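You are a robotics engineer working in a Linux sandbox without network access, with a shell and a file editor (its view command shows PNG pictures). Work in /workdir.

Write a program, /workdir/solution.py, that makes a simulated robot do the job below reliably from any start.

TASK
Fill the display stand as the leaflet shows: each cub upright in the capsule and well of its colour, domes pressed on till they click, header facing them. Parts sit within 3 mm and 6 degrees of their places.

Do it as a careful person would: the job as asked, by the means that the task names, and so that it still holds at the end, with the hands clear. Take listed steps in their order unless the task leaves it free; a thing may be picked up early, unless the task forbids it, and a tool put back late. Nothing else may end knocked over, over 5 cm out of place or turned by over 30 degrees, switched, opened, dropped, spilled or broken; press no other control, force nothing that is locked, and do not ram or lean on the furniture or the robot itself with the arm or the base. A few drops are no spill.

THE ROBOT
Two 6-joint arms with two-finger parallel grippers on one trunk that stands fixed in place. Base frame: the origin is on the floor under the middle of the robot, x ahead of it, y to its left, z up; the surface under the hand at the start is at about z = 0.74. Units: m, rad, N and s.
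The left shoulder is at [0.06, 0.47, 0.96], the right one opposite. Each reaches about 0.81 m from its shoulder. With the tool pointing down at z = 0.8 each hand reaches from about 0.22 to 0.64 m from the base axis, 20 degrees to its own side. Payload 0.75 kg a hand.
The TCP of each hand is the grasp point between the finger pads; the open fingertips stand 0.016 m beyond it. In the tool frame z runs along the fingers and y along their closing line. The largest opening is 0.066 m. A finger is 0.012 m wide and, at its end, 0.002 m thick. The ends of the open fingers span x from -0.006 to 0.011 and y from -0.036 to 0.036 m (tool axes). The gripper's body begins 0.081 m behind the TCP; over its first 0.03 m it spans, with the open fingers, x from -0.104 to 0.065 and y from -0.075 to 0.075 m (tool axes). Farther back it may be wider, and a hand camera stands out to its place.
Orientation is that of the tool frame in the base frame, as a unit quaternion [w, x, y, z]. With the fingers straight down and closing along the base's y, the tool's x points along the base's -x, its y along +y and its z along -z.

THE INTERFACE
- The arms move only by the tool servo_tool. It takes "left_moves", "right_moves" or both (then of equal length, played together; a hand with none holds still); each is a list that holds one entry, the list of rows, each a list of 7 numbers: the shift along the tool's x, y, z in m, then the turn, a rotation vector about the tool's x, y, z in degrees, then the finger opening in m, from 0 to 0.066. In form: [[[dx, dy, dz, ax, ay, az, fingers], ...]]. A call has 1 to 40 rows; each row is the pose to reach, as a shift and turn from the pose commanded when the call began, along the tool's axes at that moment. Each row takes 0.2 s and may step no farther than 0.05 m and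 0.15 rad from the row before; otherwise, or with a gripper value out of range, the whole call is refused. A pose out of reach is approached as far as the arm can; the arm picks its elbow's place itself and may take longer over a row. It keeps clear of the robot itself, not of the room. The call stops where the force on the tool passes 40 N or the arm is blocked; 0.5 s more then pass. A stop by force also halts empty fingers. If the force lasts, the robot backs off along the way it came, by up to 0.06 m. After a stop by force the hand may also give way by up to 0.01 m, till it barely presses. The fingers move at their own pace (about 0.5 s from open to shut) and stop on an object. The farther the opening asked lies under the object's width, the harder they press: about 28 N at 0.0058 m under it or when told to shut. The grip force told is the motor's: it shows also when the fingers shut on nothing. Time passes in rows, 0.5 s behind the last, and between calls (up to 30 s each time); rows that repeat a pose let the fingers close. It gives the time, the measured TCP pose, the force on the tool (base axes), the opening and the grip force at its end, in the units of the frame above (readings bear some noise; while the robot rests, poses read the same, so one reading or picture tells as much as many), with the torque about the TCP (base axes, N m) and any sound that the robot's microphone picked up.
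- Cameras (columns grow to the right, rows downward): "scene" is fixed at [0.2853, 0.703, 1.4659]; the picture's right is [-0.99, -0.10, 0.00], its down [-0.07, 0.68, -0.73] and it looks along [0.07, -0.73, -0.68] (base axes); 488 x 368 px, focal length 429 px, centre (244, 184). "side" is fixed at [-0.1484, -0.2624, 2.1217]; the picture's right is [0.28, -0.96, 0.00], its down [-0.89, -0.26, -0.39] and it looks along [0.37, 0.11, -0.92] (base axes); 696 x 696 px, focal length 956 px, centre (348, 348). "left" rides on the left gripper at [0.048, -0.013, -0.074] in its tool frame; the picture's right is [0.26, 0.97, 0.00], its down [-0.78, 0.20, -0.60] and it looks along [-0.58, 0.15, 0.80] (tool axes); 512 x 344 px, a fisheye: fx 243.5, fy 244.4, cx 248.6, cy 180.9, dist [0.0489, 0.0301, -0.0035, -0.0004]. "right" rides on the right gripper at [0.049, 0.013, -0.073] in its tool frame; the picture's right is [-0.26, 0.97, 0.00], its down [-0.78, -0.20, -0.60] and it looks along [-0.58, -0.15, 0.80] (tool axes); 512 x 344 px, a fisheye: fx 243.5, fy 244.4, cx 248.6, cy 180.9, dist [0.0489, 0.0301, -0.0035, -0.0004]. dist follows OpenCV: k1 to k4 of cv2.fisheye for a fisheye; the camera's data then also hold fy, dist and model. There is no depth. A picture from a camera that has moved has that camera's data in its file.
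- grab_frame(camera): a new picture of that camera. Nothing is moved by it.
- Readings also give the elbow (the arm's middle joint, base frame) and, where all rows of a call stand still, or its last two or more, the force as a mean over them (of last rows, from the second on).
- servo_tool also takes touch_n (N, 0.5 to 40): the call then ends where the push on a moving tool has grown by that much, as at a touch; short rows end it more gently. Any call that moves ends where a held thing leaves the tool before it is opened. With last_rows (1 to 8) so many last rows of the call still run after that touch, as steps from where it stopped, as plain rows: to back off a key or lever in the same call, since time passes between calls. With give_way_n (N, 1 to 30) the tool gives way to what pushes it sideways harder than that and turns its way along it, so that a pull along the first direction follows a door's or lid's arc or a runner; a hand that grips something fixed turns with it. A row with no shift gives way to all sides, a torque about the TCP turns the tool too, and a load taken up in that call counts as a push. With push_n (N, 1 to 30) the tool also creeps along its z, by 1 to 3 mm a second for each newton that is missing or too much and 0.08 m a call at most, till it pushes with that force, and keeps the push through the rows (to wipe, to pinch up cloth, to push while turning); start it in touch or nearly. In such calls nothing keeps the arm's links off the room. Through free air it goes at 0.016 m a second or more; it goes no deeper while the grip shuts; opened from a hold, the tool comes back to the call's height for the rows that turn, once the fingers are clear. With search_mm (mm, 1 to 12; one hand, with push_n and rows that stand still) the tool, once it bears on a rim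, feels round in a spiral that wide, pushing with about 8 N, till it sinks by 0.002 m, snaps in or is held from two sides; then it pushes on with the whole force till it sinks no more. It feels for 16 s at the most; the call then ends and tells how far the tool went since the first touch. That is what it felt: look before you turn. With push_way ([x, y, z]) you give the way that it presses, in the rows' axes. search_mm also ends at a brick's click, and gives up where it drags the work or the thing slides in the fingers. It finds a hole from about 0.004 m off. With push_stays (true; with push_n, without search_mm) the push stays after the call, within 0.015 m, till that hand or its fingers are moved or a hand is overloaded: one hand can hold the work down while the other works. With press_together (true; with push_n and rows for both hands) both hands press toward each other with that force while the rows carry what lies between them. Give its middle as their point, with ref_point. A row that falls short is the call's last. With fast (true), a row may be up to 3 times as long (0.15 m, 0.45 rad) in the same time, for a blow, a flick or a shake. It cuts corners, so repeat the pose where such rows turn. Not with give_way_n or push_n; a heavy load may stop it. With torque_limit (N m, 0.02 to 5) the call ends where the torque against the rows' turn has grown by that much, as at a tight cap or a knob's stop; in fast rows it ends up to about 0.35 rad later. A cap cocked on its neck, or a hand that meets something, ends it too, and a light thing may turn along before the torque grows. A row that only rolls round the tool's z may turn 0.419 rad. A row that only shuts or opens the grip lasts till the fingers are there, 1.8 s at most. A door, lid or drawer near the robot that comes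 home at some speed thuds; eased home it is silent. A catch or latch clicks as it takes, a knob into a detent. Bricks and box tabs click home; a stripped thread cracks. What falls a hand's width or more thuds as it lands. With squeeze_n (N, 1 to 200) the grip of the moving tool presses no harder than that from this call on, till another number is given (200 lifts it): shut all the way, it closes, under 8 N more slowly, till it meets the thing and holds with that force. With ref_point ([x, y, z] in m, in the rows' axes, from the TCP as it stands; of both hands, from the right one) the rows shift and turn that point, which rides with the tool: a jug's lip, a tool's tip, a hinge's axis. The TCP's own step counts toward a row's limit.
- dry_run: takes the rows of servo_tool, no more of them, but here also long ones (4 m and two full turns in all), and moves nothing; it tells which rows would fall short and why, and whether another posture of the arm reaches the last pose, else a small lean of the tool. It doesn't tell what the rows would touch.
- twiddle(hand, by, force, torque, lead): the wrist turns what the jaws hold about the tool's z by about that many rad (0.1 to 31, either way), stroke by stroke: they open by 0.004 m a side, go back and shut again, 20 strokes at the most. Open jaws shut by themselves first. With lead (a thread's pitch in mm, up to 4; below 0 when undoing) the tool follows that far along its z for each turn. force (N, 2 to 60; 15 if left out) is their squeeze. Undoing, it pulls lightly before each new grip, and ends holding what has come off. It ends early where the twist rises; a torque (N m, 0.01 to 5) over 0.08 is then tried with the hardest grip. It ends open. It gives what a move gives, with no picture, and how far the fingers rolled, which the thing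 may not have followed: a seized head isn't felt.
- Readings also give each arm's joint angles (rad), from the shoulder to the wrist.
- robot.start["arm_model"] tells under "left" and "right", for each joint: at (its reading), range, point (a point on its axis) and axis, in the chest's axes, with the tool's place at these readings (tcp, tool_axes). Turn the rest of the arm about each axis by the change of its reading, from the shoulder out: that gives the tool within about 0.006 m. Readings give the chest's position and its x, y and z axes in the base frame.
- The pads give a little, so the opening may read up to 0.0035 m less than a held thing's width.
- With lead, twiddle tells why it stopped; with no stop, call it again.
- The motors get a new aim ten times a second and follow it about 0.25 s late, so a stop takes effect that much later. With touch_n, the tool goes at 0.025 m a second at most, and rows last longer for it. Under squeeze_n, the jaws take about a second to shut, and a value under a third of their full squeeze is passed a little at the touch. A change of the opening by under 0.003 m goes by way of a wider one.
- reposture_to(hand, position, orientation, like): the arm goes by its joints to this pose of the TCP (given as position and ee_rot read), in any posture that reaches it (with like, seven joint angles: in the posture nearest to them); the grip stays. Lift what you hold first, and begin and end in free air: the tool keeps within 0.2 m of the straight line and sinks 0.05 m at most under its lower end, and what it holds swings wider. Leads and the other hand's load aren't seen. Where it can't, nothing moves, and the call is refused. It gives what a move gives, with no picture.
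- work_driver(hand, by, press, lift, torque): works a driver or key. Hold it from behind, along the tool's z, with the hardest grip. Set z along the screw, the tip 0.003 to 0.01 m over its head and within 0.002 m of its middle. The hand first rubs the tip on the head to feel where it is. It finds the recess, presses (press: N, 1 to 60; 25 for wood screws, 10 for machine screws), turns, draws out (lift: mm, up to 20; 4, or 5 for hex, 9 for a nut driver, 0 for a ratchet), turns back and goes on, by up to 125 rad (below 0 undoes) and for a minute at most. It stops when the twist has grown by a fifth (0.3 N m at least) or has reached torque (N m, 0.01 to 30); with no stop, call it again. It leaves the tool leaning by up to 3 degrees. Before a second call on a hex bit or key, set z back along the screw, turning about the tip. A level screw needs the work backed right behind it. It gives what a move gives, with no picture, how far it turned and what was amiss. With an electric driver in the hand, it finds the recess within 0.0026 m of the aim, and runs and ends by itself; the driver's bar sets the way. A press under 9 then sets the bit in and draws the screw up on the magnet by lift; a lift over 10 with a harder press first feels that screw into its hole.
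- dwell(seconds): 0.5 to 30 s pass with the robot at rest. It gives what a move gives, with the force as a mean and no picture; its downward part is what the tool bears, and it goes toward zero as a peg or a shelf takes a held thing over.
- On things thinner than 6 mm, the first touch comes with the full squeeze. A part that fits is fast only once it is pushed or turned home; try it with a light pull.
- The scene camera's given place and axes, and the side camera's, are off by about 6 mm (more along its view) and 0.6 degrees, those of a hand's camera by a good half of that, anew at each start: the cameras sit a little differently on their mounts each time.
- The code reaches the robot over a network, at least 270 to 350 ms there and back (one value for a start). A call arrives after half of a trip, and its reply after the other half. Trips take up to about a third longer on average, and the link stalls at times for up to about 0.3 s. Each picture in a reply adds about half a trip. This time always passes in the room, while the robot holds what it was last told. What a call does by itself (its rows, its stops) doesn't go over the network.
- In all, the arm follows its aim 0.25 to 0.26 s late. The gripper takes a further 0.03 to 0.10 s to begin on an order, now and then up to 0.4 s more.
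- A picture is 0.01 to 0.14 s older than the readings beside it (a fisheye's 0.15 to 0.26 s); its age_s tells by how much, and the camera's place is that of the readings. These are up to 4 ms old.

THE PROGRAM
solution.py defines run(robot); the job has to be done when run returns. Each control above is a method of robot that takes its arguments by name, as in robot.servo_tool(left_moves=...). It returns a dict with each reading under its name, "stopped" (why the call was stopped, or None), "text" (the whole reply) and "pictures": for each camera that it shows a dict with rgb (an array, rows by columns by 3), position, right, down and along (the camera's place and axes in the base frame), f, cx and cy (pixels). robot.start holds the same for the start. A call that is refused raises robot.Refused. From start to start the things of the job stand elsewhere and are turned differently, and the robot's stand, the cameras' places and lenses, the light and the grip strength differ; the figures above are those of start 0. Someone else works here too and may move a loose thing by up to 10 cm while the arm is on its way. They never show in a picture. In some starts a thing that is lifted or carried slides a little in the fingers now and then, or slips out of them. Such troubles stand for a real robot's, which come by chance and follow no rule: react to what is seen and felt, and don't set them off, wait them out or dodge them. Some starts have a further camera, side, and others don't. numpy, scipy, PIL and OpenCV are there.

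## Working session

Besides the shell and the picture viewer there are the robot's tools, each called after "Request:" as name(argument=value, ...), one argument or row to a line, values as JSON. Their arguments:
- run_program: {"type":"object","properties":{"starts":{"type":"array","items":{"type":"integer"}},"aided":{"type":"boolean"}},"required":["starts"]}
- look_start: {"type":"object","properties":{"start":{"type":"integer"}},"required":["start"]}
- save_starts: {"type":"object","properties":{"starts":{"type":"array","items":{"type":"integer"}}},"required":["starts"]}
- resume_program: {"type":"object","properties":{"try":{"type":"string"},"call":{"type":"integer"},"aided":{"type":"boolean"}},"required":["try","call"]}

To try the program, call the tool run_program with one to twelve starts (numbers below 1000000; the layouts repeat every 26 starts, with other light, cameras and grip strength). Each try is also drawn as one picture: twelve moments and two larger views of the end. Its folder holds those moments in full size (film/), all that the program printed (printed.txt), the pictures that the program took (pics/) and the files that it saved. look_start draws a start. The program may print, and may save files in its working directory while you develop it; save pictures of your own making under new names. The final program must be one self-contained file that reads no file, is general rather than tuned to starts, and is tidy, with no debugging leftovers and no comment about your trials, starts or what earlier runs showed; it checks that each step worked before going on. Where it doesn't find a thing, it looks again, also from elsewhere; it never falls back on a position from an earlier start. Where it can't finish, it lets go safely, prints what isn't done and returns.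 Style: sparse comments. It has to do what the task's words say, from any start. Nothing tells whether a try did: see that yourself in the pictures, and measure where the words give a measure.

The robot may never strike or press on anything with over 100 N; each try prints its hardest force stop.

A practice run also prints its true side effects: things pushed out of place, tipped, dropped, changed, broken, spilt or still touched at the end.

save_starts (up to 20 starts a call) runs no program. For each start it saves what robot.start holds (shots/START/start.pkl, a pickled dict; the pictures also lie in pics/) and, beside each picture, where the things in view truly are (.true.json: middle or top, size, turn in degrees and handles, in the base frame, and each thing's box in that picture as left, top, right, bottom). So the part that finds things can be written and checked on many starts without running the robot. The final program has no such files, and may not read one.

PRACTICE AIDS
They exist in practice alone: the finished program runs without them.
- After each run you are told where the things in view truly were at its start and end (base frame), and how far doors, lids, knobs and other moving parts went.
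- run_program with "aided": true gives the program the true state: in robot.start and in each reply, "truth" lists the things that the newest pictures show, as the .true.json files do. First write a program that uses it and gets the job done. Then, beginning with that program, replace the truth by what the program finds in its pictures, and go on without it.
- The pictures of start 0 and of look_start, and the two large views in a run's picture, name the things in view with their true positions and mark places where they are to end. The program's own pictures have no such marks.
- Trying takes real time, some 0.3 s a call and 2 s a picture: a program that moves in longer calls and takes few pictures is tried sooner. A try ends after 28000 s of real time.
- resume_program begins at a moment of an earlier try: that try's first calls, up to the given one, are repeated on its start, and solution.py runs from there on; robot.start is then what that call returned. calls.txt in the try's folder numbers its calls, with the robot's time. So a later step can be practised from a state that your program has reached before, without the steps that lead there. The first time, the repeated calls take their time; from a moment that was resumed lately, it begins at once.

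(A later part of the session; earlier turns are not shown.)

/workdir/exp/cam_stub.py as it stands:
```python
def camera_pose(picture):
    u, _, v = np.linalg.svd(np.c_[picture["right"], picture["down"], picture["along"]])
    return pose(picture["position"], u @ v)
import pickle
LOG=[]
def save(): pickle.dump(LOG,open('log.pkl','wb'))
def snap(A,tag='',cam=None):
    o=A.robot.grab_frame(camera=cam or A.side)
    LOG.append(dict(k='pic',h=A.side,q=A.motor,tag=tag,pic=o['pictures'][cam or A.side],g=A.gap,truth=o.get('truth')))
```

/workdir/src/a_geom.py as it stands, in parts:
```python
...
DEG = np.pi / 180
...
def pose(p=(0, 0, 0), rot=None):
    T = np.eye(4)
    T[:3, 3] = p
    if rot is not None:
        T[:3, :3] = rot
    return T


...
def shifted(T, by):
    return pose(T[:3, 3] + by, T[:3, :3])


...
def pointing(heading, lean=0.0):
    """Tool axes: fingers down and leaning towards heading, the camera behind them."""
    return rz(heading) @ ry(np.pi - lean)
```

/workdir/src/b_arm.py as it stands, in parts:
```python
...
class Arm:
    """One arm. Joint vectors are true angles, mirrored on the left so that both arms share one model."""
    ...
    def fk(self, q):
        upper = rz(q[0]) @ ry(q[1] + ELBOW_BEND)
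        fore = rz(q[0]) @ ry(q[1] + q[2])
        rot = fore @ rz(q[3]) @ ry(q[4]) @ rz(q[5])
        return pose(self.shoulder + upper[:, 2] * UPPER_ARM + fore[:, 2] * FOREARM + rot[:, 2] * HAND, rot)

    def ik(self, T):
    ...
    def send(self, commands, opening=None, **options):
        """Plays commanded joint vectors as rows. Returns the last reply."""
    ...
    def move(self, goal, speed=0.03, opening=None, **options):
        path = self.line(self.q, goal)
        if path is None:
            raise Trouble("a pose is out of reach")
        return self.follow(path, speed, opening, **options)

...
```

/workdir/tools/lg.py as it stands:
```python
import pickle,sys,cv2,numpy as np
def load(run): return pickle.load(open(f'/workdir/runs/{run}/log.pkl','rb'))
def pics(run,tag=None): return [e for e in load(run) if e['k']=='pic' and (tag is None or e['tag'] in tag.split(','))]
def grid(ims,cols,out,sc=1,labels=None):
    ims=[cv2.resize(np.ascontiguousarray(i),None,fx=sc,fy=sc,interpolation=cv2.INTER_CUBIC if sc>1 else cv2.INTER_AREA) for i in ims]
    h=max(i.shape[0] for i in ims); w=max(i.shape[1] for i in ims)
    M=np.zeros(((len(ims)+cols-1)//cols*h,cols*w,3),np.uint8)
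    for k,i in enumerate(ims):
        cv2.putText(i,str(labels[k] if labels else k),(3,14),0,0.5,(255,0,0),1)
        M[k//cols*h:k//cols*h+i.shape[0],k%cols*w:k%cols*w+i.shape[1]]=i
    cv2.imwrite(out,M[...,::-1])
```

View /workdir/v/a.png

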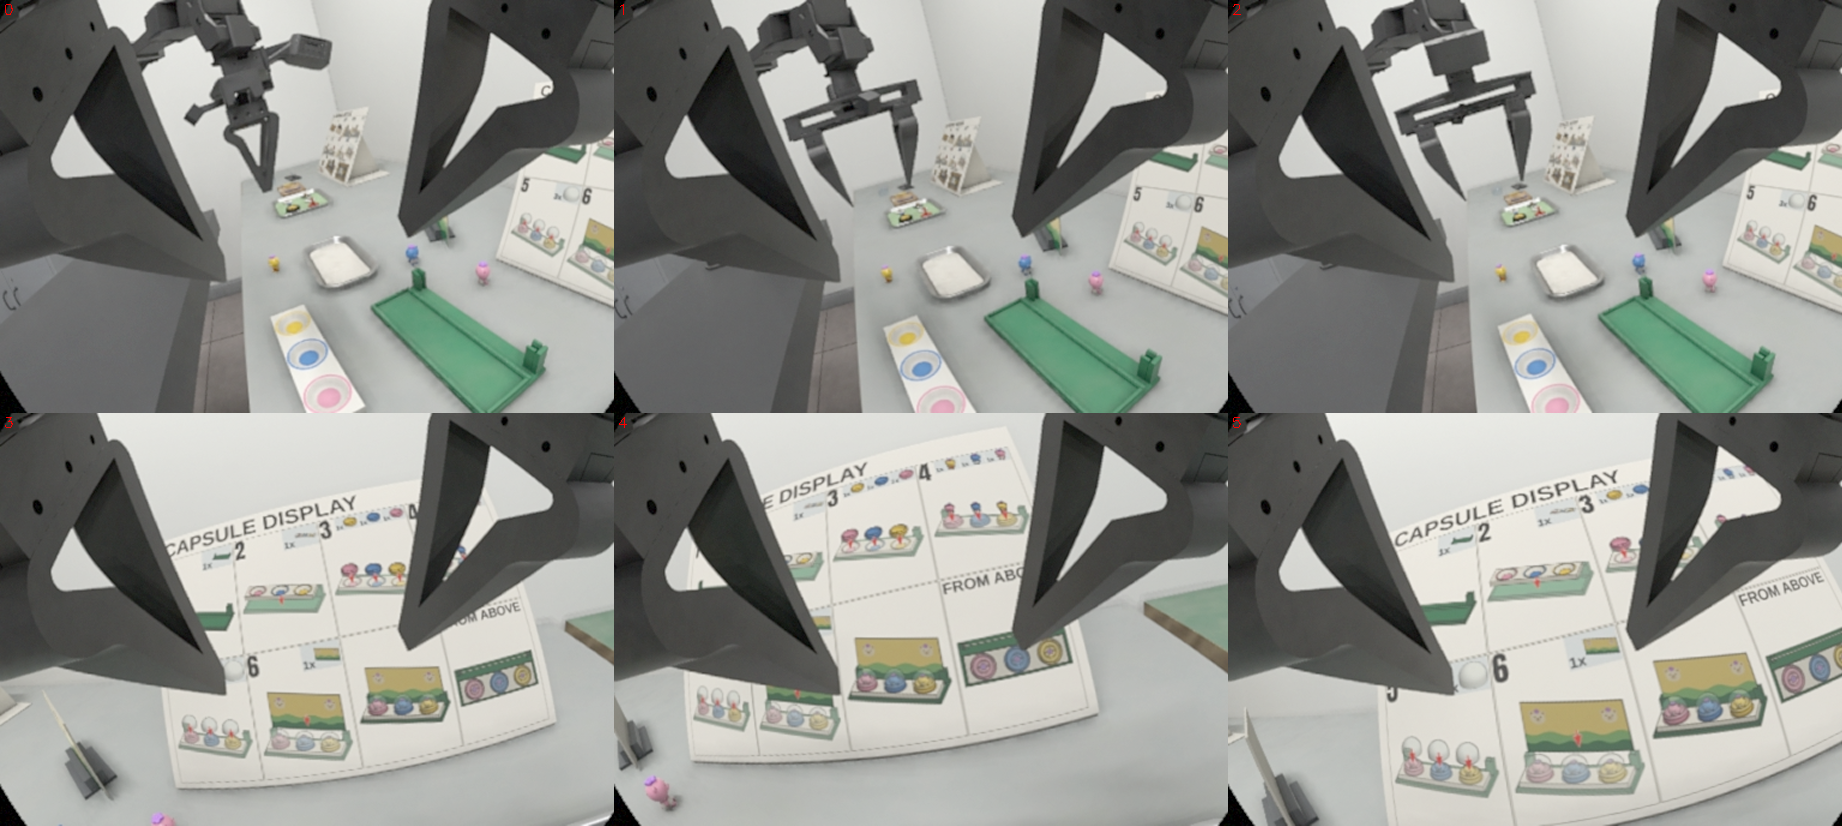

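```bash
cd /workdir; cat > exp/e5.py <<'E'
def run(robot):
    try: main(robot)
    finally: save()
def main(robot):
    L=Arm(robot,'left'); R=Arm(robot,'right')
    R.move(pose([0.3,-0.45,1.0],pointing(0)))
    L.move(pose([0.34,0.1,0.88],pointing(0)))
    base=L.command.copy()
    def rec(tag,c):
        LOG.append(dict(k='st',tag=tag,c=c,q=L.motor.copy(),raw=np.delete(L.reply['left_joint angles'],2)*L.mirror,p=L.reply['left_position'],pc=L.fk(c)[:3,3],f=L.force,t=L.reply['time'],b=base))
    for k in range(5): L.send([base]*2); rec('hold',base)
    for j in (1,2,4):
        for d in list(np.arange(1,9)*0.25)+list(2-np.arange(1,9)*0.25):
            c=base+d*DEG*np.eye(6)[j]; L.send([c,c]); rec('j%d'%j,c)
    T0=L.fk(base)
    for ax in (2,0):
        for d in list(np.arange(1,13)*0.0015)+list(0.018-np.arange(1,13)*0.0015):
            c=L.ik(shifted(T0,-d*np.eye(3)[ax])); L.send([c,c]); rec('x%d'%ax,c)
E
cat src/a_geom.py src/b_arm.py exp/cam_stub.py exp/e5.py > solution.py
```

```text
(no output)
```

Request:
run_program(
  starts=[20],
  aided=true,
)

```text
start 20: the program ran to its end; ended at 130 s after 103 calls; force stops 0; side effects: none; picture: runs/009_start20/film.png
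truly, at the start (base frame, m): display stand middle [0.47, -0.019, 0.759], turned -85.0 degrees; well insert middle [0.312, 0.037, 0.747], turned 95.0 degrees; header card middle [0.646, 0.246, 0.801], turned -112.0 degrees; pink capsule cup middle [0.44, -0.262, 0.755], turned -90.0 degrees; pink cub middle [0.582, 0.037, 0.758], turned 63.0 degrees; blue capsule cup middle [0.375, -0.436, 0.751], turned -56.0 degrees; blue cub middle [0.532, 0.157, 0.758], turned 3.0 degrees; yellow capsule cup middle [0.44, -0.174, 0.751], turned -175.0 degrees; yellow cub middle [0.304, 0.299, 0.758], turned -56.0 degrees; capsule dome middle [0.364, -0.338, 0.759], turned -90.0 degrees; capsule dome middle [0.307, -0.148, 0.755], turned 139.0 degrees; capsule dome middle [0.486, -0.36, 0.759], turned -96.0 degrees; capsule tray middle [0.44, -0.3, 0.748], turned -90.0 degrees; cub tray middle [0.42, 0.25, 0.748], turned -90.0 degrees; leaflet middle [0.76, -0.128, 0.873], turned -83.0 degrees; card holder middle [0.645, 0.246, 0.752], turned -112.0 degrees
truly, at the end (base frame, m): display stand middle [0.47, -0.019, 0.759], turned -85.0 degrees; well insert middle [0.312, 0.037, 0.747], turned 95.0 degrees; header card middle [0.646, 0.246, 0.801], turned -112.0 degrees; pink capsule cup middle [0.44, -0.262, 0.755], turned -90.0 degrees; pink cub middle [0.582, 0.037, 0.758], turned 63.0 degrees; blue capsule cup middle [0.375, -0.436, 0.751], turned -56.0 degrees; blue cub middle [0.532, 0.157, 0.758], turned 3.0 degrees; yellow capsule cup middle [0.44, -0.174, 0.751], turned -175.0 degrees; yellow cub middle [0.304, 0.299, 0.758], turned -56.0 degrees; capsule dome middle [0.364, -0.338, 0.759], turned -90.0 degrees; capsule dome middle [0.307, -0.148, 0.755], turned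 139.0 degrees; capsule dome middle [0.486, -0.36, 0.759], turned -96.0 degrees; cub tray middle [0.42, 0.25, 0.748], turned -90.0 degrees; capsule tray middle [0.44, -0.3, 0.748], turned -90.0 degrees; card holder middle [0.645, 0.246, 0.752], turned -112.0 degrees
```

```bash
cd /workdir; python3 -c "
import sys; sys.path.insert(0,'tools')
from lg import *
import matplotlib
" 2>&1 | tail -1; python3 -c "
import sys; sys.path.insert(0,'tools')
from lg import *
np.set_printoptions(precision=2,suppress=True,linewidth=200)
S=[e for e in load('009_start20') if e['k']=='st']
p0=S[0]['pc']
for a in S:
    if a['tag'][0]=='x': print(a['tag'],np.degrees(a['c']-a['b'])[[1,2,4]],np.degrees(a['q']-a['b'])[[0,1,2,4]],((a['p']-a['pc'])*1e3).round(1))
    else: print(a['tag'],np.degrees(a['c']-a['b']).sum().round(2),np.degrees(a['q']-a['b'])[[1,2,4]],np.degrees(a['raw']-a['b'])[[1,2,4]])
"
```

```text
ModuleNotFoundError: No module named 'matplotlib'
hold 0.0 [-0.55 -0.5   0.24] [-0.5  -0.47  0.23]
hold 0.0 [-0.53 -0.47  0.25] [-0.5  -0.47  0.23]
hold 0.0 [-0.52 -0.45  0.25] [-0.5  -0.47  0.23]
hold 0.0 [-0.52 -0.4   0.21] [-0.5  -0.36  0.23]
hold 0.0 [-0.5  -0.38  0.22] [-0.5  -0.36  0.23]
j1 0.25 [-0.36 -0.34  0.15] [-0.33 -0.36  0.12]
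j1 0.5 [-0.21 -0.3  -0.05] [-0.21 -0.3  -0.05]
j1 0.75 [ 0.4  -0.3   0.35] [ 0.42 -0.3   0.35]
j1 1.0 [ 0.4  -0.27  0.03] [ 0.42 -0.3   0.  ]
j1 1.25 [ 0.58 -0.2  -0.06] [ 0.59 -0.19 -0.05]
j1 1.5 [ 1.13 -0.2   0.32] [ 1.1  -0.19  0.35]
j1 1.75 [ 1.13 -0.19  0.22] [ 1.1  -0.19  0.23]
j1 2.0 [ 1.49 -0.18  0.13] [ 1.51 -0.19  0.12]
j1 1.75 [ 1.54 -0.2   0.38] [ 1.51 -0.19  0.4 ]
j1 1.5 [ 1.49 -0.18  0.24] [ 1.51 -0.19  0.23]
j1 1.25 [ 1.5  -0.19  0.24] [ 1.51 -0.19  0.23]
j1 1.0 [ 1.52 -0.21  0.33] [ 1.51 -0.19  0.35]
j1 0.75 [ 1.5  -0.21  0.33] [ 1.51 -0.19  0.35]
j1 0.5 [ 1.44 -0.2   0.25] [ 1.51 -0.19  0.23]
j1 0.25 [ 1.39 -0.24  0.45] [ 1.39 -0.3   0.4 ]
j1 0.0 [ 1.03 -0.29  0.23] [ 0.99 -0.3   0.23]
j2 0.25 [ 0.86 -0.2   0.12] [ 0.88 -0.19  0.12]
j2 0.5 [ 0.84  0.05 -0.  ] [0.82 0.04 0.  ]
j2 0.75 [0.75 0.32 0.02] [0.82 0.33 0.  ]
j2 1.0 [0.79 0.47 0.11] [0.82 0.5  0.12]
j2 1.25 [0.72 0.96 0.03] [0.7 0.9 0. ]
j2 1.5 [0.62 1.35 0.02] [0.59 1.3  0.  ]
j2 1.75 [0.63 1.33 0.01] [0.59 1.3  0.  ]
j2 2.0 [ 0.62  1.7  -0.07] [ 0.59  1.7  -0.05]
j2 1.75 [0.59 1.72 0.36] [0.59 1.7  0.35]
j2 1.5 [0.57 1.7  0.23] [0.59 1.7  0.23]
j2 1.25 [0.55 1.44 0.43] [0.59 1.42 0.4 ]
j2 1.0 [0.55 1.18 0.37] [0.59 1.25 0.4 ]
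j2 0.75 [0.55 0.9  0.36] [0.59 0.9  0.35]
j2 0.5 [0.53 0.85 0.33] [0.47 0.84 0.35]
j2 0.25 [0.54 0.34 0.32] [0.47 0.33 0.35]
j2 0.0 [0.52 0.2  0.31] [0.47 0.21 0.35]
j4 0.25 [0.53 0.14 0.24] [0.47 0.1  0.23]
j4 0.5 [0.51 0.12 0.34] [0.47 0.1  0.35]
j4 0.75 [0.46 0.14 0.84] [0.47 0.1  0.8 ]
j4 1.0 [0.43 0.12 0.84] [0.47 0.1  0.8 ]
j4 1.25 [0.41 0.1  1.32] [0.42 0.1  1.32]
j4 1.5 [0.41 0.06 1.34] [0.42 0.04 1.32]
j4 1.75 [0.42 0.04 1.72] [0.42 0.04 1.72]
j4 2.0 [0.4  0.04 1.72] [0.42 0.04 1.72]
j4 1.75 [0.39 0.04 1.73] [0.42 0.04 1.72]
j4 1.5 [ 0.39 -0.01  1.93] [0.42 0.04 1.95]
j4 1.25 [ 0.4  -0.04  1.35] [ 0.42 -0.07  1.32]
j4 1.0 [ 0.39 -0.06  1.34] [ 0.42 -0.07  1.32]
j4 0.75 [ 0.38 -0.08  0.64] [ 0.42 -0.07  0.63]
j4 0.5 [ 0.37 -0.08  0.65] [ 0.42 -0.07  0.63]
j4 0.25 [ 0.39 -0.13  0.71] [ 0.42 -0.07  0.75]
j4 0.0 [ 0.35 -0.11  0.52] [ 0.42 -0.07  0.52]
x2 [ 0.12  0.11 -0.23] [-0.06  0.35 -0.16  0.4 ] [-0.7  0.7 -0.5]
x2 [ 0.24  0.22 -0.46] [-0.04  0.34 -0.15  0.02] [ 0.2 -0.2  1. ]
x2 [ 0.36  0.33 -0.69] [-0.04  0.37 -0.19 -0.04] [ 0.5 -0.5  2.5]
x2 [ 0.49  0.43 -0.92] [-0.07  0.36 -0.18 -0.43] [ 1.  -1.7  4. ]
x2 [ 0.61  0.54 -1.15] [-0.07  0.34 -0.09 -0.66] [ 1.2 -2.   5.3]
x2 [ 0.74  0.64 -1.38] [-0.05  0.48 -0.12 -0.9 ] [ 1.9 -2.6  5.7]
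x2 [ 0.86  0.74 -1.61] [-0.05  0.6  -0.09 -1.1 ] [ 2.1 -2.8  6.1]
x2 [ 0.99  0.84 -1.83] [-0.05  0.71 -0.01 -1.3 ] [ 2.2 -2.9  6.3]
x2 [ 1.12  0.94 -2.06] [-0.06  0.77  0.24 -1.56] [ 1.6 -2.4  6.2]
x2 [ 1.25  1.04 -2.29] [-0.04  0.9   0.26 -1.75] [ 2.  -2.5  6.5]
x2 [ 1.38  1.13 -2.51] [-0.05  0.97  0.54 -2.14] [ 1.7 -2.3  6.2]
x2 [ 1.51  1.23 -2.74] [-0.06  1.09  0.6  -2.29] [ 1.6 -2.4  6.4]
x2 [ 1.38  1.13 -2.51] [-0.06  1.1   0.62 -2.29] [ 1.5 -2.3  4.7]
x2 [ 1.25  1.04 -2.29] [-0.03  1.12  0.59 -1.97] [ 1.2 -1.4  3.2]
x2 [ 1.12  0.94 -2.06] [-0.04  1.11  0.63 -1.88] [ 0.8 -0.9  1.6]
x2 [ 0.99  0.84 -1.83] [-0.05  1.11  0.62 -1.49] [-0.1  0.   0.1]
x2 [ 0.86  0.74 -1.61] [-0.04  1.1   0.62 -1.37] [-0.3  0.4 -1.3]
x2 [ 0.74  0.64 -1.38] [-0.06  1.11  0.55 -1.05] [-0.9  0.9 -2.5]
x2 [ 0.61  0.54 -1.15] [-0.06  1.1   0.52 -0.96] [-0.9  1.  -3.8]
x2 [ 0.49  0.43 -0.92] [-0.03  1.1   0.5  -0.69] [-1.2  1.8 -5.2]
x2 [ 0.36  0.33 -0.69] [-0.04  1.11  0.45 -0.56] [-1.4  1.9 -6.5]
x2 [ 0.24  0.22 -0.46] [-0.06  1.08  0.41 -0.18] [-2.1  2.6 -7.5]
x2 [ 0.12  0.11 -0.23] [-0.05  1.04  0.4  -0.  ] [-2.4  3.  -8.6]
x2 [ 0.  0. -0.] [-0.06  1.07  0.13  0.33] [-2.2  2.7 -9.2]
x0 [-0.16  0.27 -0.11] [-0.07  1.04  0.1   0.32] [-0.5  2.5 -8.8]
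x0 [-0.32  0.54 -0.22] [-0.08  0.81  0.07  0.33] [ 1.2  2.1 -6.8]
x0 [-0.48  0.81 -0.33] [-0.14  0.64  0.14 -0.16] [ 3.2  0.5 -5.8]
x0 [-0.63  1.07 -0.44] [-0.23  0.32  0.46 -0.16] [ 3.3  1.1 -4.7]
x0 [-0.79  1.33 -0.55] [-0.32  0.29  0.48 -0.18] [ 4.3  0.7 -4.6]
x0 [-0.94  1.6  -0.65] [-0.55  0.07  0.84 -0.4 ] [ 3.7  0.3 -4.5]
x0 [-1.1   1.86 -0.76] [-0.63 -0.09  1.23 -0.59] [ 3.9  1.  -5.1]
x0 [-1.25  2.11 -0.86] [-0.86 -0.3   1.53 -0.7 ] [ 3.3  0.7 -4.8]
x0 [-1.4   2.37 -0.97] [-0.92 -0.5   1.82 -0.8 ] [ 3.8  1.2 -4.5]
x0 [-1.56  2.62 -1.07] [-1.12 -0.68  2.01 -0.88] [ 3.8  0.8 -4. ]
x0 [-1.71  2.88 -1.17] [-1.3  -0.73  2.21 -0.95] [ 3.6  0.6 -4.5]
x0 [-1.86  3.13 -1.27] [-1.54 -1.01  2.59 -1.11] [ 2.9  0.4 -4.1]
x0 [-1.71  2.88 -1.17] [-1.55 -1.01  2.59 -1.11] [ 1.3  0.4 -4.1]
x0 [-1.56  2.62 -1.07] [-1.55 -1.02  2.58 -1.11] [-0.2  0.3 -4. ]
x0 [-1.4   2.37 -0.97] [-1.55 -1.03  2.56 -1.01] [-1.8  0.4 -3.8]
x0 [-1.25  2.11 -0.86] [-1.54 -1.02  2.51 -0.85] [-3.4  0.8 -3.6]
x0 [-1.1   1.86 -0.76] [-1.45 -1.04  2.22 -0.79] [-3.5  0.  -2.1]
x0 [-0.94  1.6  -0.65] [-1.24 -1.03  2.04 -0.68] [-3.2  0.5 -1.4]
x0 [-0.79  1.33 -0.55] [-1.13 -1.    1.78 -0.6 ] [-3.3  0.  -0.4]
x0 [-0.63  1.07 -0.44] [-0.85 -1.01  1.63 -0.47] [-3.1  0.8  0.4]
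x0 [-0.48  0.81 -0.33] [-0.82 -1.    1.28 -0.26] [-3.6  0.   2. ]
x0 [-0.32  0.54 -0.22] [-0.6  -0.81  1.03 -0.27] [-3.   0.1  1.7]
x0 [-0.16  0.27 -0.11] [-0.54 -0.6   0.69 -0.09] [-3.5 -0.5  1.6]
x0 [ 0.  0. -0.] [-0.41 -0.49  0.33  0.12] [-3.5 -0.7  2.4]
```

```bash
cd /workdir; cat > exp/e5.py <<'E'
def run(robot):
    try: main(robot)
    finally: save()
def main(robot):
    L=Arm(robot,'left'); R=Arm(robot,'right')
    R.move(pose([0.3,-0.45,1.0],pointing(0)))
    L.move(pose([0.34,0.1,0.88],pointing(0)))
    base=L.command.copy()
    def rec(tag,c):
        LOG.append(dict(k='st',tag=tag,c=c,q=L.motor.copy(),p=L.reply['left_position'],pc=L.fk(c)[:3,3],f=L.force,t=L.reply['time'],b=base))
    for tag,j,w,st in (('plain4',4,0,0.1),('wig4',4,2,0.1),('wig1',1,2,0.2),('plain1',1,0,0.1)):
        for d in np.arange(1,17)*st:
            c=base+d*DEG*np.eye(6)[j]; L.send([c+np.eye(6)[5]*w*DEG,c,c]); rec(tag,c)
        base=c
E
cat src/a_geom.py src/b_arm.py exp/cam_stub.py exp/e5.py > solution.py
```

```text
(no output)
```

Request:
run_program(
  starts=[20],
  aided=true,
)

```text
start 20: the program ran to its end; ended at 97 s after 66 calls; force stops 0; side effects: none; picture: runs/010_start20/film.png
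truly, at the start (base frame, m): display stand middle [0.47, -0.019, 0.759], turned -85.0 degrees; well insert middle [0.312, 0.037, 0.747], turned 95.0 degrees; header card middle [0.646, 0.246, 0.801], turned -112.0 degrees; pink capsule cup middle [0.44, -0.262, 0.755], turned -90.0 degrees; pink cub middle [0.582, 0.037, 0.758], turned 63.0 degrees; blue capsule cup middle [0.375, -0.436, 0.751], turned -56.0 degrees; blue cub middle [0.532, 0.157, 0.758], turned 3.0 degrees; yellow capsule cup middle [0.44, -0.174, 0.751], turned -175.0 degrees; yellow cub middle [0.304, 0.299, 0.758], turned -56.0 degrees; capsule dome middle [0.364, -0.338, 0.759], turned -90.0 degrees; capsule dome middle [0.307, -0.148, 0.755], turned 139.0 degrees; capsule dome middle [0.486, -0.36, 0.759], turned -96.0 degrees; capsule tray middle [0.44, -0.3, 0.748], turned -90.0 degrees; cub tray middle [0.42, 0.25, 0.748], turned -90.0 degrees; leaflet middle [0.76, -0.128, 0.873], turned -83.0 degrees; card holder middle [0.645, 0.246, 0.752], turned -112.0 degrees
truly, at the end (base frame, m): display stand middle [0.47, -0.019, 0.759], turned -85.0 degrees; well insert middle [0.312, 0.037, 0.747], turned 95.0 degrees; header card middle [0.646, 0.246, 0.801], turned -112.0 degrees; pink capsule cup middle [0.44, -0.262, 0.755], turned -90.0 degrees; pink cub middle [0.582, 0.037, 0.758], turned 63.0 degrees; blue capsule cup middle [0.375, -0.436, 0.751], turned -56.0 degrees; blue cub middle [0.532, 0.157, 0.758], turned 3.0 degrees; yellow capsule cup middle [0.44, -0.174, 0.751], turned -175.0 degrees; yellow cub middle [0.304, 0.299, 0.758], turned -56.0 degrees; capsule dome middle [0.364, -0.338, 0.759], turned -90.0 degrees; capsule dome middle [0.307, -0.148, 0.755], turned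 139.0 degrees; capsule dome middle [0.486, -0.36, 0.759], turned -96.0 degrees; cub tray middle [0.42, 0.25, 0.748], turned -90.0 degrees; capsule tray middle [0.44, -0.3, 0.748], turned -90.0 degrees; card holder middle [0.645, 0.246, 0.752], turned -112.0 degrees
```

```bash
cd /workdir; python3 -c "
import sys; sys.path.insert(0,'tools')
from lg import *
np.set_printoptions(precision=2,suppress=True,linewidth=200)
S=[e for e in load('010_start20') if e['k']=='st']
for t in ('plain4','wig4','wig1','plain1'):
    print(t); print(np.degrees([a['q']-a['b'] for a in S if a['tag']==t])[:,[1,2,4]].T)
"
```

```text
plain4
[[-0.51 -0.52 -0.5  -0.51 -0.47 -0.49 -0.42 -0.41 -0.41 -0.4  -0.39 -0.4  -0.38 -0.37 -0.35 -0.33]
 [-0.48 -0.33 -0.3  -0.26 -0.26 -0.2  -0.21 -0.2  -0.14 -0.11 -0.1  -0.07 -0.06 -0.07 -0.08 -0.1 ]
 [ 0.23  0.22  0.23  0.38  0.42  0.39  0.75  0.75  0.71  1.01  1.01  1.04  1.04  1.55  1.59  1.59]]
wig4
[[-0.33 -0.32 -0.3  -0.29 -0.3  -0.3  -0.29 -0.3  -0.31 -0.29 -0.27 -0.23 -0.21 -0.22 -0.21 -0.24]
 [-0.07 -0.06 -0.06 -0.05 -0.    0.02  0.02  0.01  0.04  0.03  0.01 -0.06 -0.1  -0.06 -0.07 -0.01]
 [ 0.    0.01  0.64  0.23  0.36  0.38  0.49  0.71  0.91  1.18  1.16  1.34  1.53  1.33  1.44  1.52]]
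wig1
[[-0.23 -0.13  0.08  0.38  0.68  0.91  0.96  1.09  1.32  1.47  1.68  1.89  2.17  2.29  2.41  2.73]
 [-0.01  0.02  0.02 -0.    0.01 -0.04 -0.07 -0.06 -0.05 -0.02  0.04  0.02  0.    0.03  0.02  0.01]
 [-0.19 -0.16 -0.3   0.28  0.29  0.31  0.09 -0.03 -0.05 -0.19 -0.28  0.12 -0.01  0.24 -0.17 -0.08]]
plain1
[[-0.44 -0.41 -0.4  -0.32 -0.3  -0.16 -0.12 -0.02  0.11  0.15  0.23  0.62  0.8   0.78  0.8   0.81]
 [ 0.01  0.07  0.09  0.11  0.14  0.13  0.12  0.18  0.2   0.22  0.23  0.26  0.2   0.21  0.2   0.24]
 [-0.27 -0.4  -0.27 -0.27 -0.37 -0.39 -0.36 -0.45 -0.47 -0.47 -0.45  0.15  0.13 -0.14 -0.16 -0.36]]
```

```bash
cd /workdir; ls; cat src/a_geom.py src/b_arm.py; cat exp/cam_stub.py
```

```text
exp
pics
runs
shots
solution.py
src
start0
tools
v
"""Fills the capsule display stand: insert, cups, cubs, domes and header card, in the leaflet's order."""
import itertools

import cv2
import numpy as np
from scipy import ndimage
from scipy.optimize import least_squares
from scipy.spatial.transform import Rotation

DEG = np.pi / 180
UP = np.array([0.0, 0.0, 1.0])
TABLE = 0.74
norm = np.linalg.norm


class Trouble(Exception):
    """A step did not work."""


# ---------------------------------------------------------------- geometry

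def rx(a):
    c, s = np.cos(a), np.sin(a)
    return np.array([[1, 0, 0], [0, c, -s], [0, s, c]])


def ry(a):
    c, s = np.cos(a), np.sin(a)
    return np.array([[c, 0, s], [0, 1, 0], [-s, 0, c]])


def rz(a):
    c, s = np.cos(a), np.sin(a)
    return np.array([[c, -s, 0], [s, c, 0], [0, 0, 1]])


def pose(p=(0, 0, 0), rot=None):
    T = np.eye(4)
    T[:3, 3] = p
    if rot is not None:
        T[:3, :3] = rot
    return T


def flat(x, y, yaw=0.0, z=TABLE):
    return pose((x, y, z), rz(yaw))


def inv(T):
    return pose(-T[:3, :3].T @ T[:3, 3], T[:3, :3].T)


def apply(T, points):
    return np.asarray(points) @ T[:3, :3].T + T[:3, 3]


def turn(vector):
    return cv2.Rodrigues(np.asarray(vector, float))[0]


def turn_vector(rot):
    return Rotation.from_matrix(rot).as_rotvec()


def twist(x):
    return pose(x[:3], turn(x[3:6]))


def untwist(T):
    return np.r_[T[:3, 3], turn_vector(T[:3, :3])]


def shifted(T, by):
    return pose(T[:3, 3] + by, T[:3, :3])


def yaw_of(T):
    return np.arctan2(T[1, 0], T[0, 0])


def tilt_of(T):
    return np.arccos(np.clip(T[2, 2], -1, 1))


def wrap(a):
    return (a + np.pi) % (2 * np.pi) - np.pi


def unit(v):
    return v / (norm(v, axis=-1, keepdims=True) + 1e-12)


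def pointing(heading, lean=0.0):
    """Tool axes: fingers down and leaning towards heading, the camera behind them."""
    return rz(heading) @ ry(np.pi - lean)


# ---------------------------------------------------------------- arms

UPPER_ARM, ELBOW_BEND = np.hypot(0.3, 0.05955), np.arctan2(0.05955, 0.3)
FOREARM, HAND = 0.3, 0.1998
OPEN = 0.066
TIP = 0.016
JOINT_LOW = np.array([-2.0, -1.6, 0.42, -1.9, 0.25, -2.9])
JOINT_HIGH = np.array([2.0, 1.16, 2.9, 1.9, 2.1, 2.9])
# Friction: how far the command leads a joint that moves up, and one that moves down.
LEAD_UP = np.array([0.22, 0.2, 0.6, 0.2, 0.1, 0.4]) * DEG
LEAD_DOWN = np.array([-0.22, -0.85, -0.25, -0.2, -0.15, -0.4]) * DEG


class Arm:
    """One arm. Joint vectors are true angles, mirrored on the left so that both arms share one model."""

    def __init__(self, robot, side):
        self.robot, self.side = robot, side
        start = robot.start
        self.mirror = np.array([-1, 1, 1, -1, 1, -1] if side == "left" else [1] * 6)
        self.shoulder = np.round(np.add(start["chest position"], start["arm_model"][side]["point"][1]), 3)
        self.offset = np.zeros(6)
        self.read(start)
        self.resync()
        self.opening = OPEN
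        self.given_mount = inv(self.fk(self.motor)) @ camera_pose(start["pictures"][side])
        self.mount = self.given_mount

    def fk(self, q):
        upper = rz(q[0]) @ ry(q[1] + ELBOW_BEND)
        fore = rz(q[0]) @ ry(q[1] + q[2])
        rot = fore @ rz(q[3]) @ ry(q[4]) @ rz(q[5])
        return pose(self.shoulder + upper[:, 2] * UPPER_ARM + fore[:, 2] * FOREARM + rot[:, 2] * HAND, rot)

    def ik(self, T):
        w = T[:3, 3] - T[:3, 2] * HAND - self.shoulder
        far = np.sqrt(w @ w)
        if not 0.1 < far < UPPER_ARM + FOREARM:
            return None
        swing = np.arctan2(w[1], w[0])
        lift = np.arctan2(np.hypot(w[0], w[1]), w[2])
        lift -= np.arccos((UPPER_ARM ** 2 + far ** 2 - FOREARM ** 2) / (2 * UPPER_ARM * far))
        bend = np.pi - np.arccos((UPPER_ARM ** 2 + FOREARM ** 2 - far ** 2) / (2 * UPPER_ARM * FOREARM))
        m = (rz(swing) @ ry(lift + bend)).T @ T[:3, :3]
        return np.array([swing, lift - ELBOW_BEND, bend + ELBOW_BEND, np.arctan2(m[1, 2], m[0, 2]),
                         np.arccos(np.clip(m[2, 2], -1, 1)), np.arctan2(m[2, 1], -m[2, 0])])

    def slack(self, q):
        """The least distance to a joint's working limit."""
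        if q is None:
            return -1.0
        motor = q - self.offset
        return min((motor - JOINT_LOW).min(), (JOINT_HIGH - motor).min())

    def jacobian(self, q):
        here = self.fk(q)[:3, 3]
        return np.array([self.fk(q + 1e-5 * e)[:3, 3] - here for e in np.eye(6)]).T / 1e-5

    def bearing(self, point):
        return np.arctan2(point[1] - self.shoulder[1], point[0] - self.shoulder[0])

    def read(self, reply):
        """Takes over the readings; the finer position reading refines the coarse joint readings."""
        q = np.delete(reply[self.side + "_joint angles"], 2) * self.mirror
        J = self.jacobian(q)
        miss = reply[self.side + "_position"] - self.fk(q)[:3, 3]
        self.motor = q + J.T @ np.linalg.solve(J @ J.T + 0.02 * np.eye(3), miss)
        self.gap = reply[self.side + "_finger_gap"]
        self.force = np.array(reply[self.side + "_force"])

    def resync(self):
        self.command, self.going = self.motor.copy(), np.zeros(6)

    @property
    def q(self):
        return self.motor + self.offset

    @property
    def tcp(self):
        return self.fk(self.q)

    def line(self, q, goal, step=0.01):
        """Joint vectors along a straight line from q to a pose, or None where it leaves the reach."""
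        end = self.ik(goal)
        if self.slack(end) < -0.06:
            return None
        start = self.fk(q)
        count = int(max(norm(goal[:3, 3] - start[:3, 3]) / step, np.abs(end - q).max() / (10 * step))) + 1
        path = []
        for s in np.arange(1, count + 1) / count:
            axis = unit(start[:3, 2] * (1 - s) + goal[:3, 2] * s)
            side = unit(np.cross(axis, (1.0, 0, 0) if abs(axis[0]) < 0.9 else UP))
            rot = np.c_[np.cross(side, axis), side, axis]
            point = self.ik(pose(start[:3, 3] * (1 - s) + goal[:3, 3] * s, rot))
            if point is None:
                return None
            point[5] = q[5] * (1 - s) + end[5] * s
            if self.slack(point) < min(-0.06, self.slack(q) - 0.03):
                return None
            path.append(point)
        return path

    def send(self, commands, opening=None, **options):
        """Plays commanded joint vectors as rows. Returns the last reply."""
        self.opening = self.opening if opening is None else float(np.clip(opening, 0, OPEN))
        while commands:
            base, rows, last = inv(self.fk(self.command)), [], np.zeros(6)
            while len(rows) < min(40, len(commands)) and norm(last[3:]) < 2.4:
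                k = len(rows)
                x = untwist(base @ self.fk(commands[k]))
                if norm(x[:3] - last[:3]) > 0.048 or norm(x[3:] - last[3:]) > 0.145:
                    commands.insert(k, (commands[k] + (commands[k - 1] if k else self.command)) / 2)
                    continue
                rows.append([*x[:3].tolist(), *np.degrees(x[3:]).tolist(), self.opening])
                last = x
            reply = self.robot.servo_tool(**{self.side + "_moves": [rows]}, **options)
            self.read(reply)
            self.command, commands = commands[len(rows) - 1], commands[len(rows):]
            self.reply = reply
            if reply["stopped"]:
                self.resync()
                break
        return self.reply

    def follow(self, path, speed=0.03, opening=None, rest=1, **options):
        """Follows true joint vectors at speed metres a row, with the command ahead by the friction."""
        path = np.array([self.q] + list(path)) - self.offset
        poses = [self.fk(q) for q in path]
        steps = [untwist(inv(a) @ b) for a, b in zip(poses, poses[1:])]
        along = np.r_[0, np.cumsum([max(norm(x[:3]) / speed, norm(x[3:]) / min(0.1, 5 * speed), 1e-6) for x in steps])]
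        s = np.linspace(0, 1, int(np.ceil(along[-1] * 1.3)) + 1)[1:]
        s = 0.6 * s * s * (3 - 2 * s) + 0.4 * s
        points = np.array([np.interp(s * along[-1], along, joint) for joint in path.T]).T
        lead, going, last, commands = self.command - self.motor, self.going.copy(), self.motor.copy(), []
        for q in points:
            moves = np.abs(q - last) > 0.03 * DEG
            way = np.where(moves, np.sign(q - last), going)
            usual = np.where(way > 0, LEAD_UP, LEAD_DOWN)
            lead = np.where(moves & (going == 0), usual, lead + (way - going) / 2 * (LEAD_UP - LEAD_DOWN))
            going, last = way, np.where(moves, q, last)
            commands.append(q + lead)
        self.going = going
        return self.send(commands + commands[-1:] * rest, opening, **options)

    def move(self, goal, speed=0.03, opening=None, **options):
        path = self.line(self.q, goal)
        if path is None:
            raise Trouble("a pose is out of reach")
        return self.follow(path, speed, opening, **options)

    def settle(self, goal, within=0.0005, tries=4):
        """Corrects what friction has left between the hand and a pose."""
        for _ in range(tries):
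            miss = untwist(inv(goal) @ self.tcp)
            if norm(miss[:3]) < within and norm(miss[3:]) < 8 * within:
                break
            self.move(goal)

    def grip(self, opening, rows=3, **options):
        return self.send([self.command] * rows, opening, **options)

def camera_pose(picture):
    u, _, v = np.linalg.svd(np.c_[picture["right"], picture["down"], picture["along"]])
    return pose(picture["position"], u @ v)
import pickle
LOG=[]
def save(): pickle.dump(LOG,open('log.pkl','wb'))
def snap(A,tag='',cam=None):
    o=A.robot.grab_frame(camera=cam or A.side)
    LOG.append(dict(k='pic',h=A.side,q=A.motor,tag=tag,pic=o['pictures'][cam or A.side],g=A.gap,truth=o.get('truth')))
```

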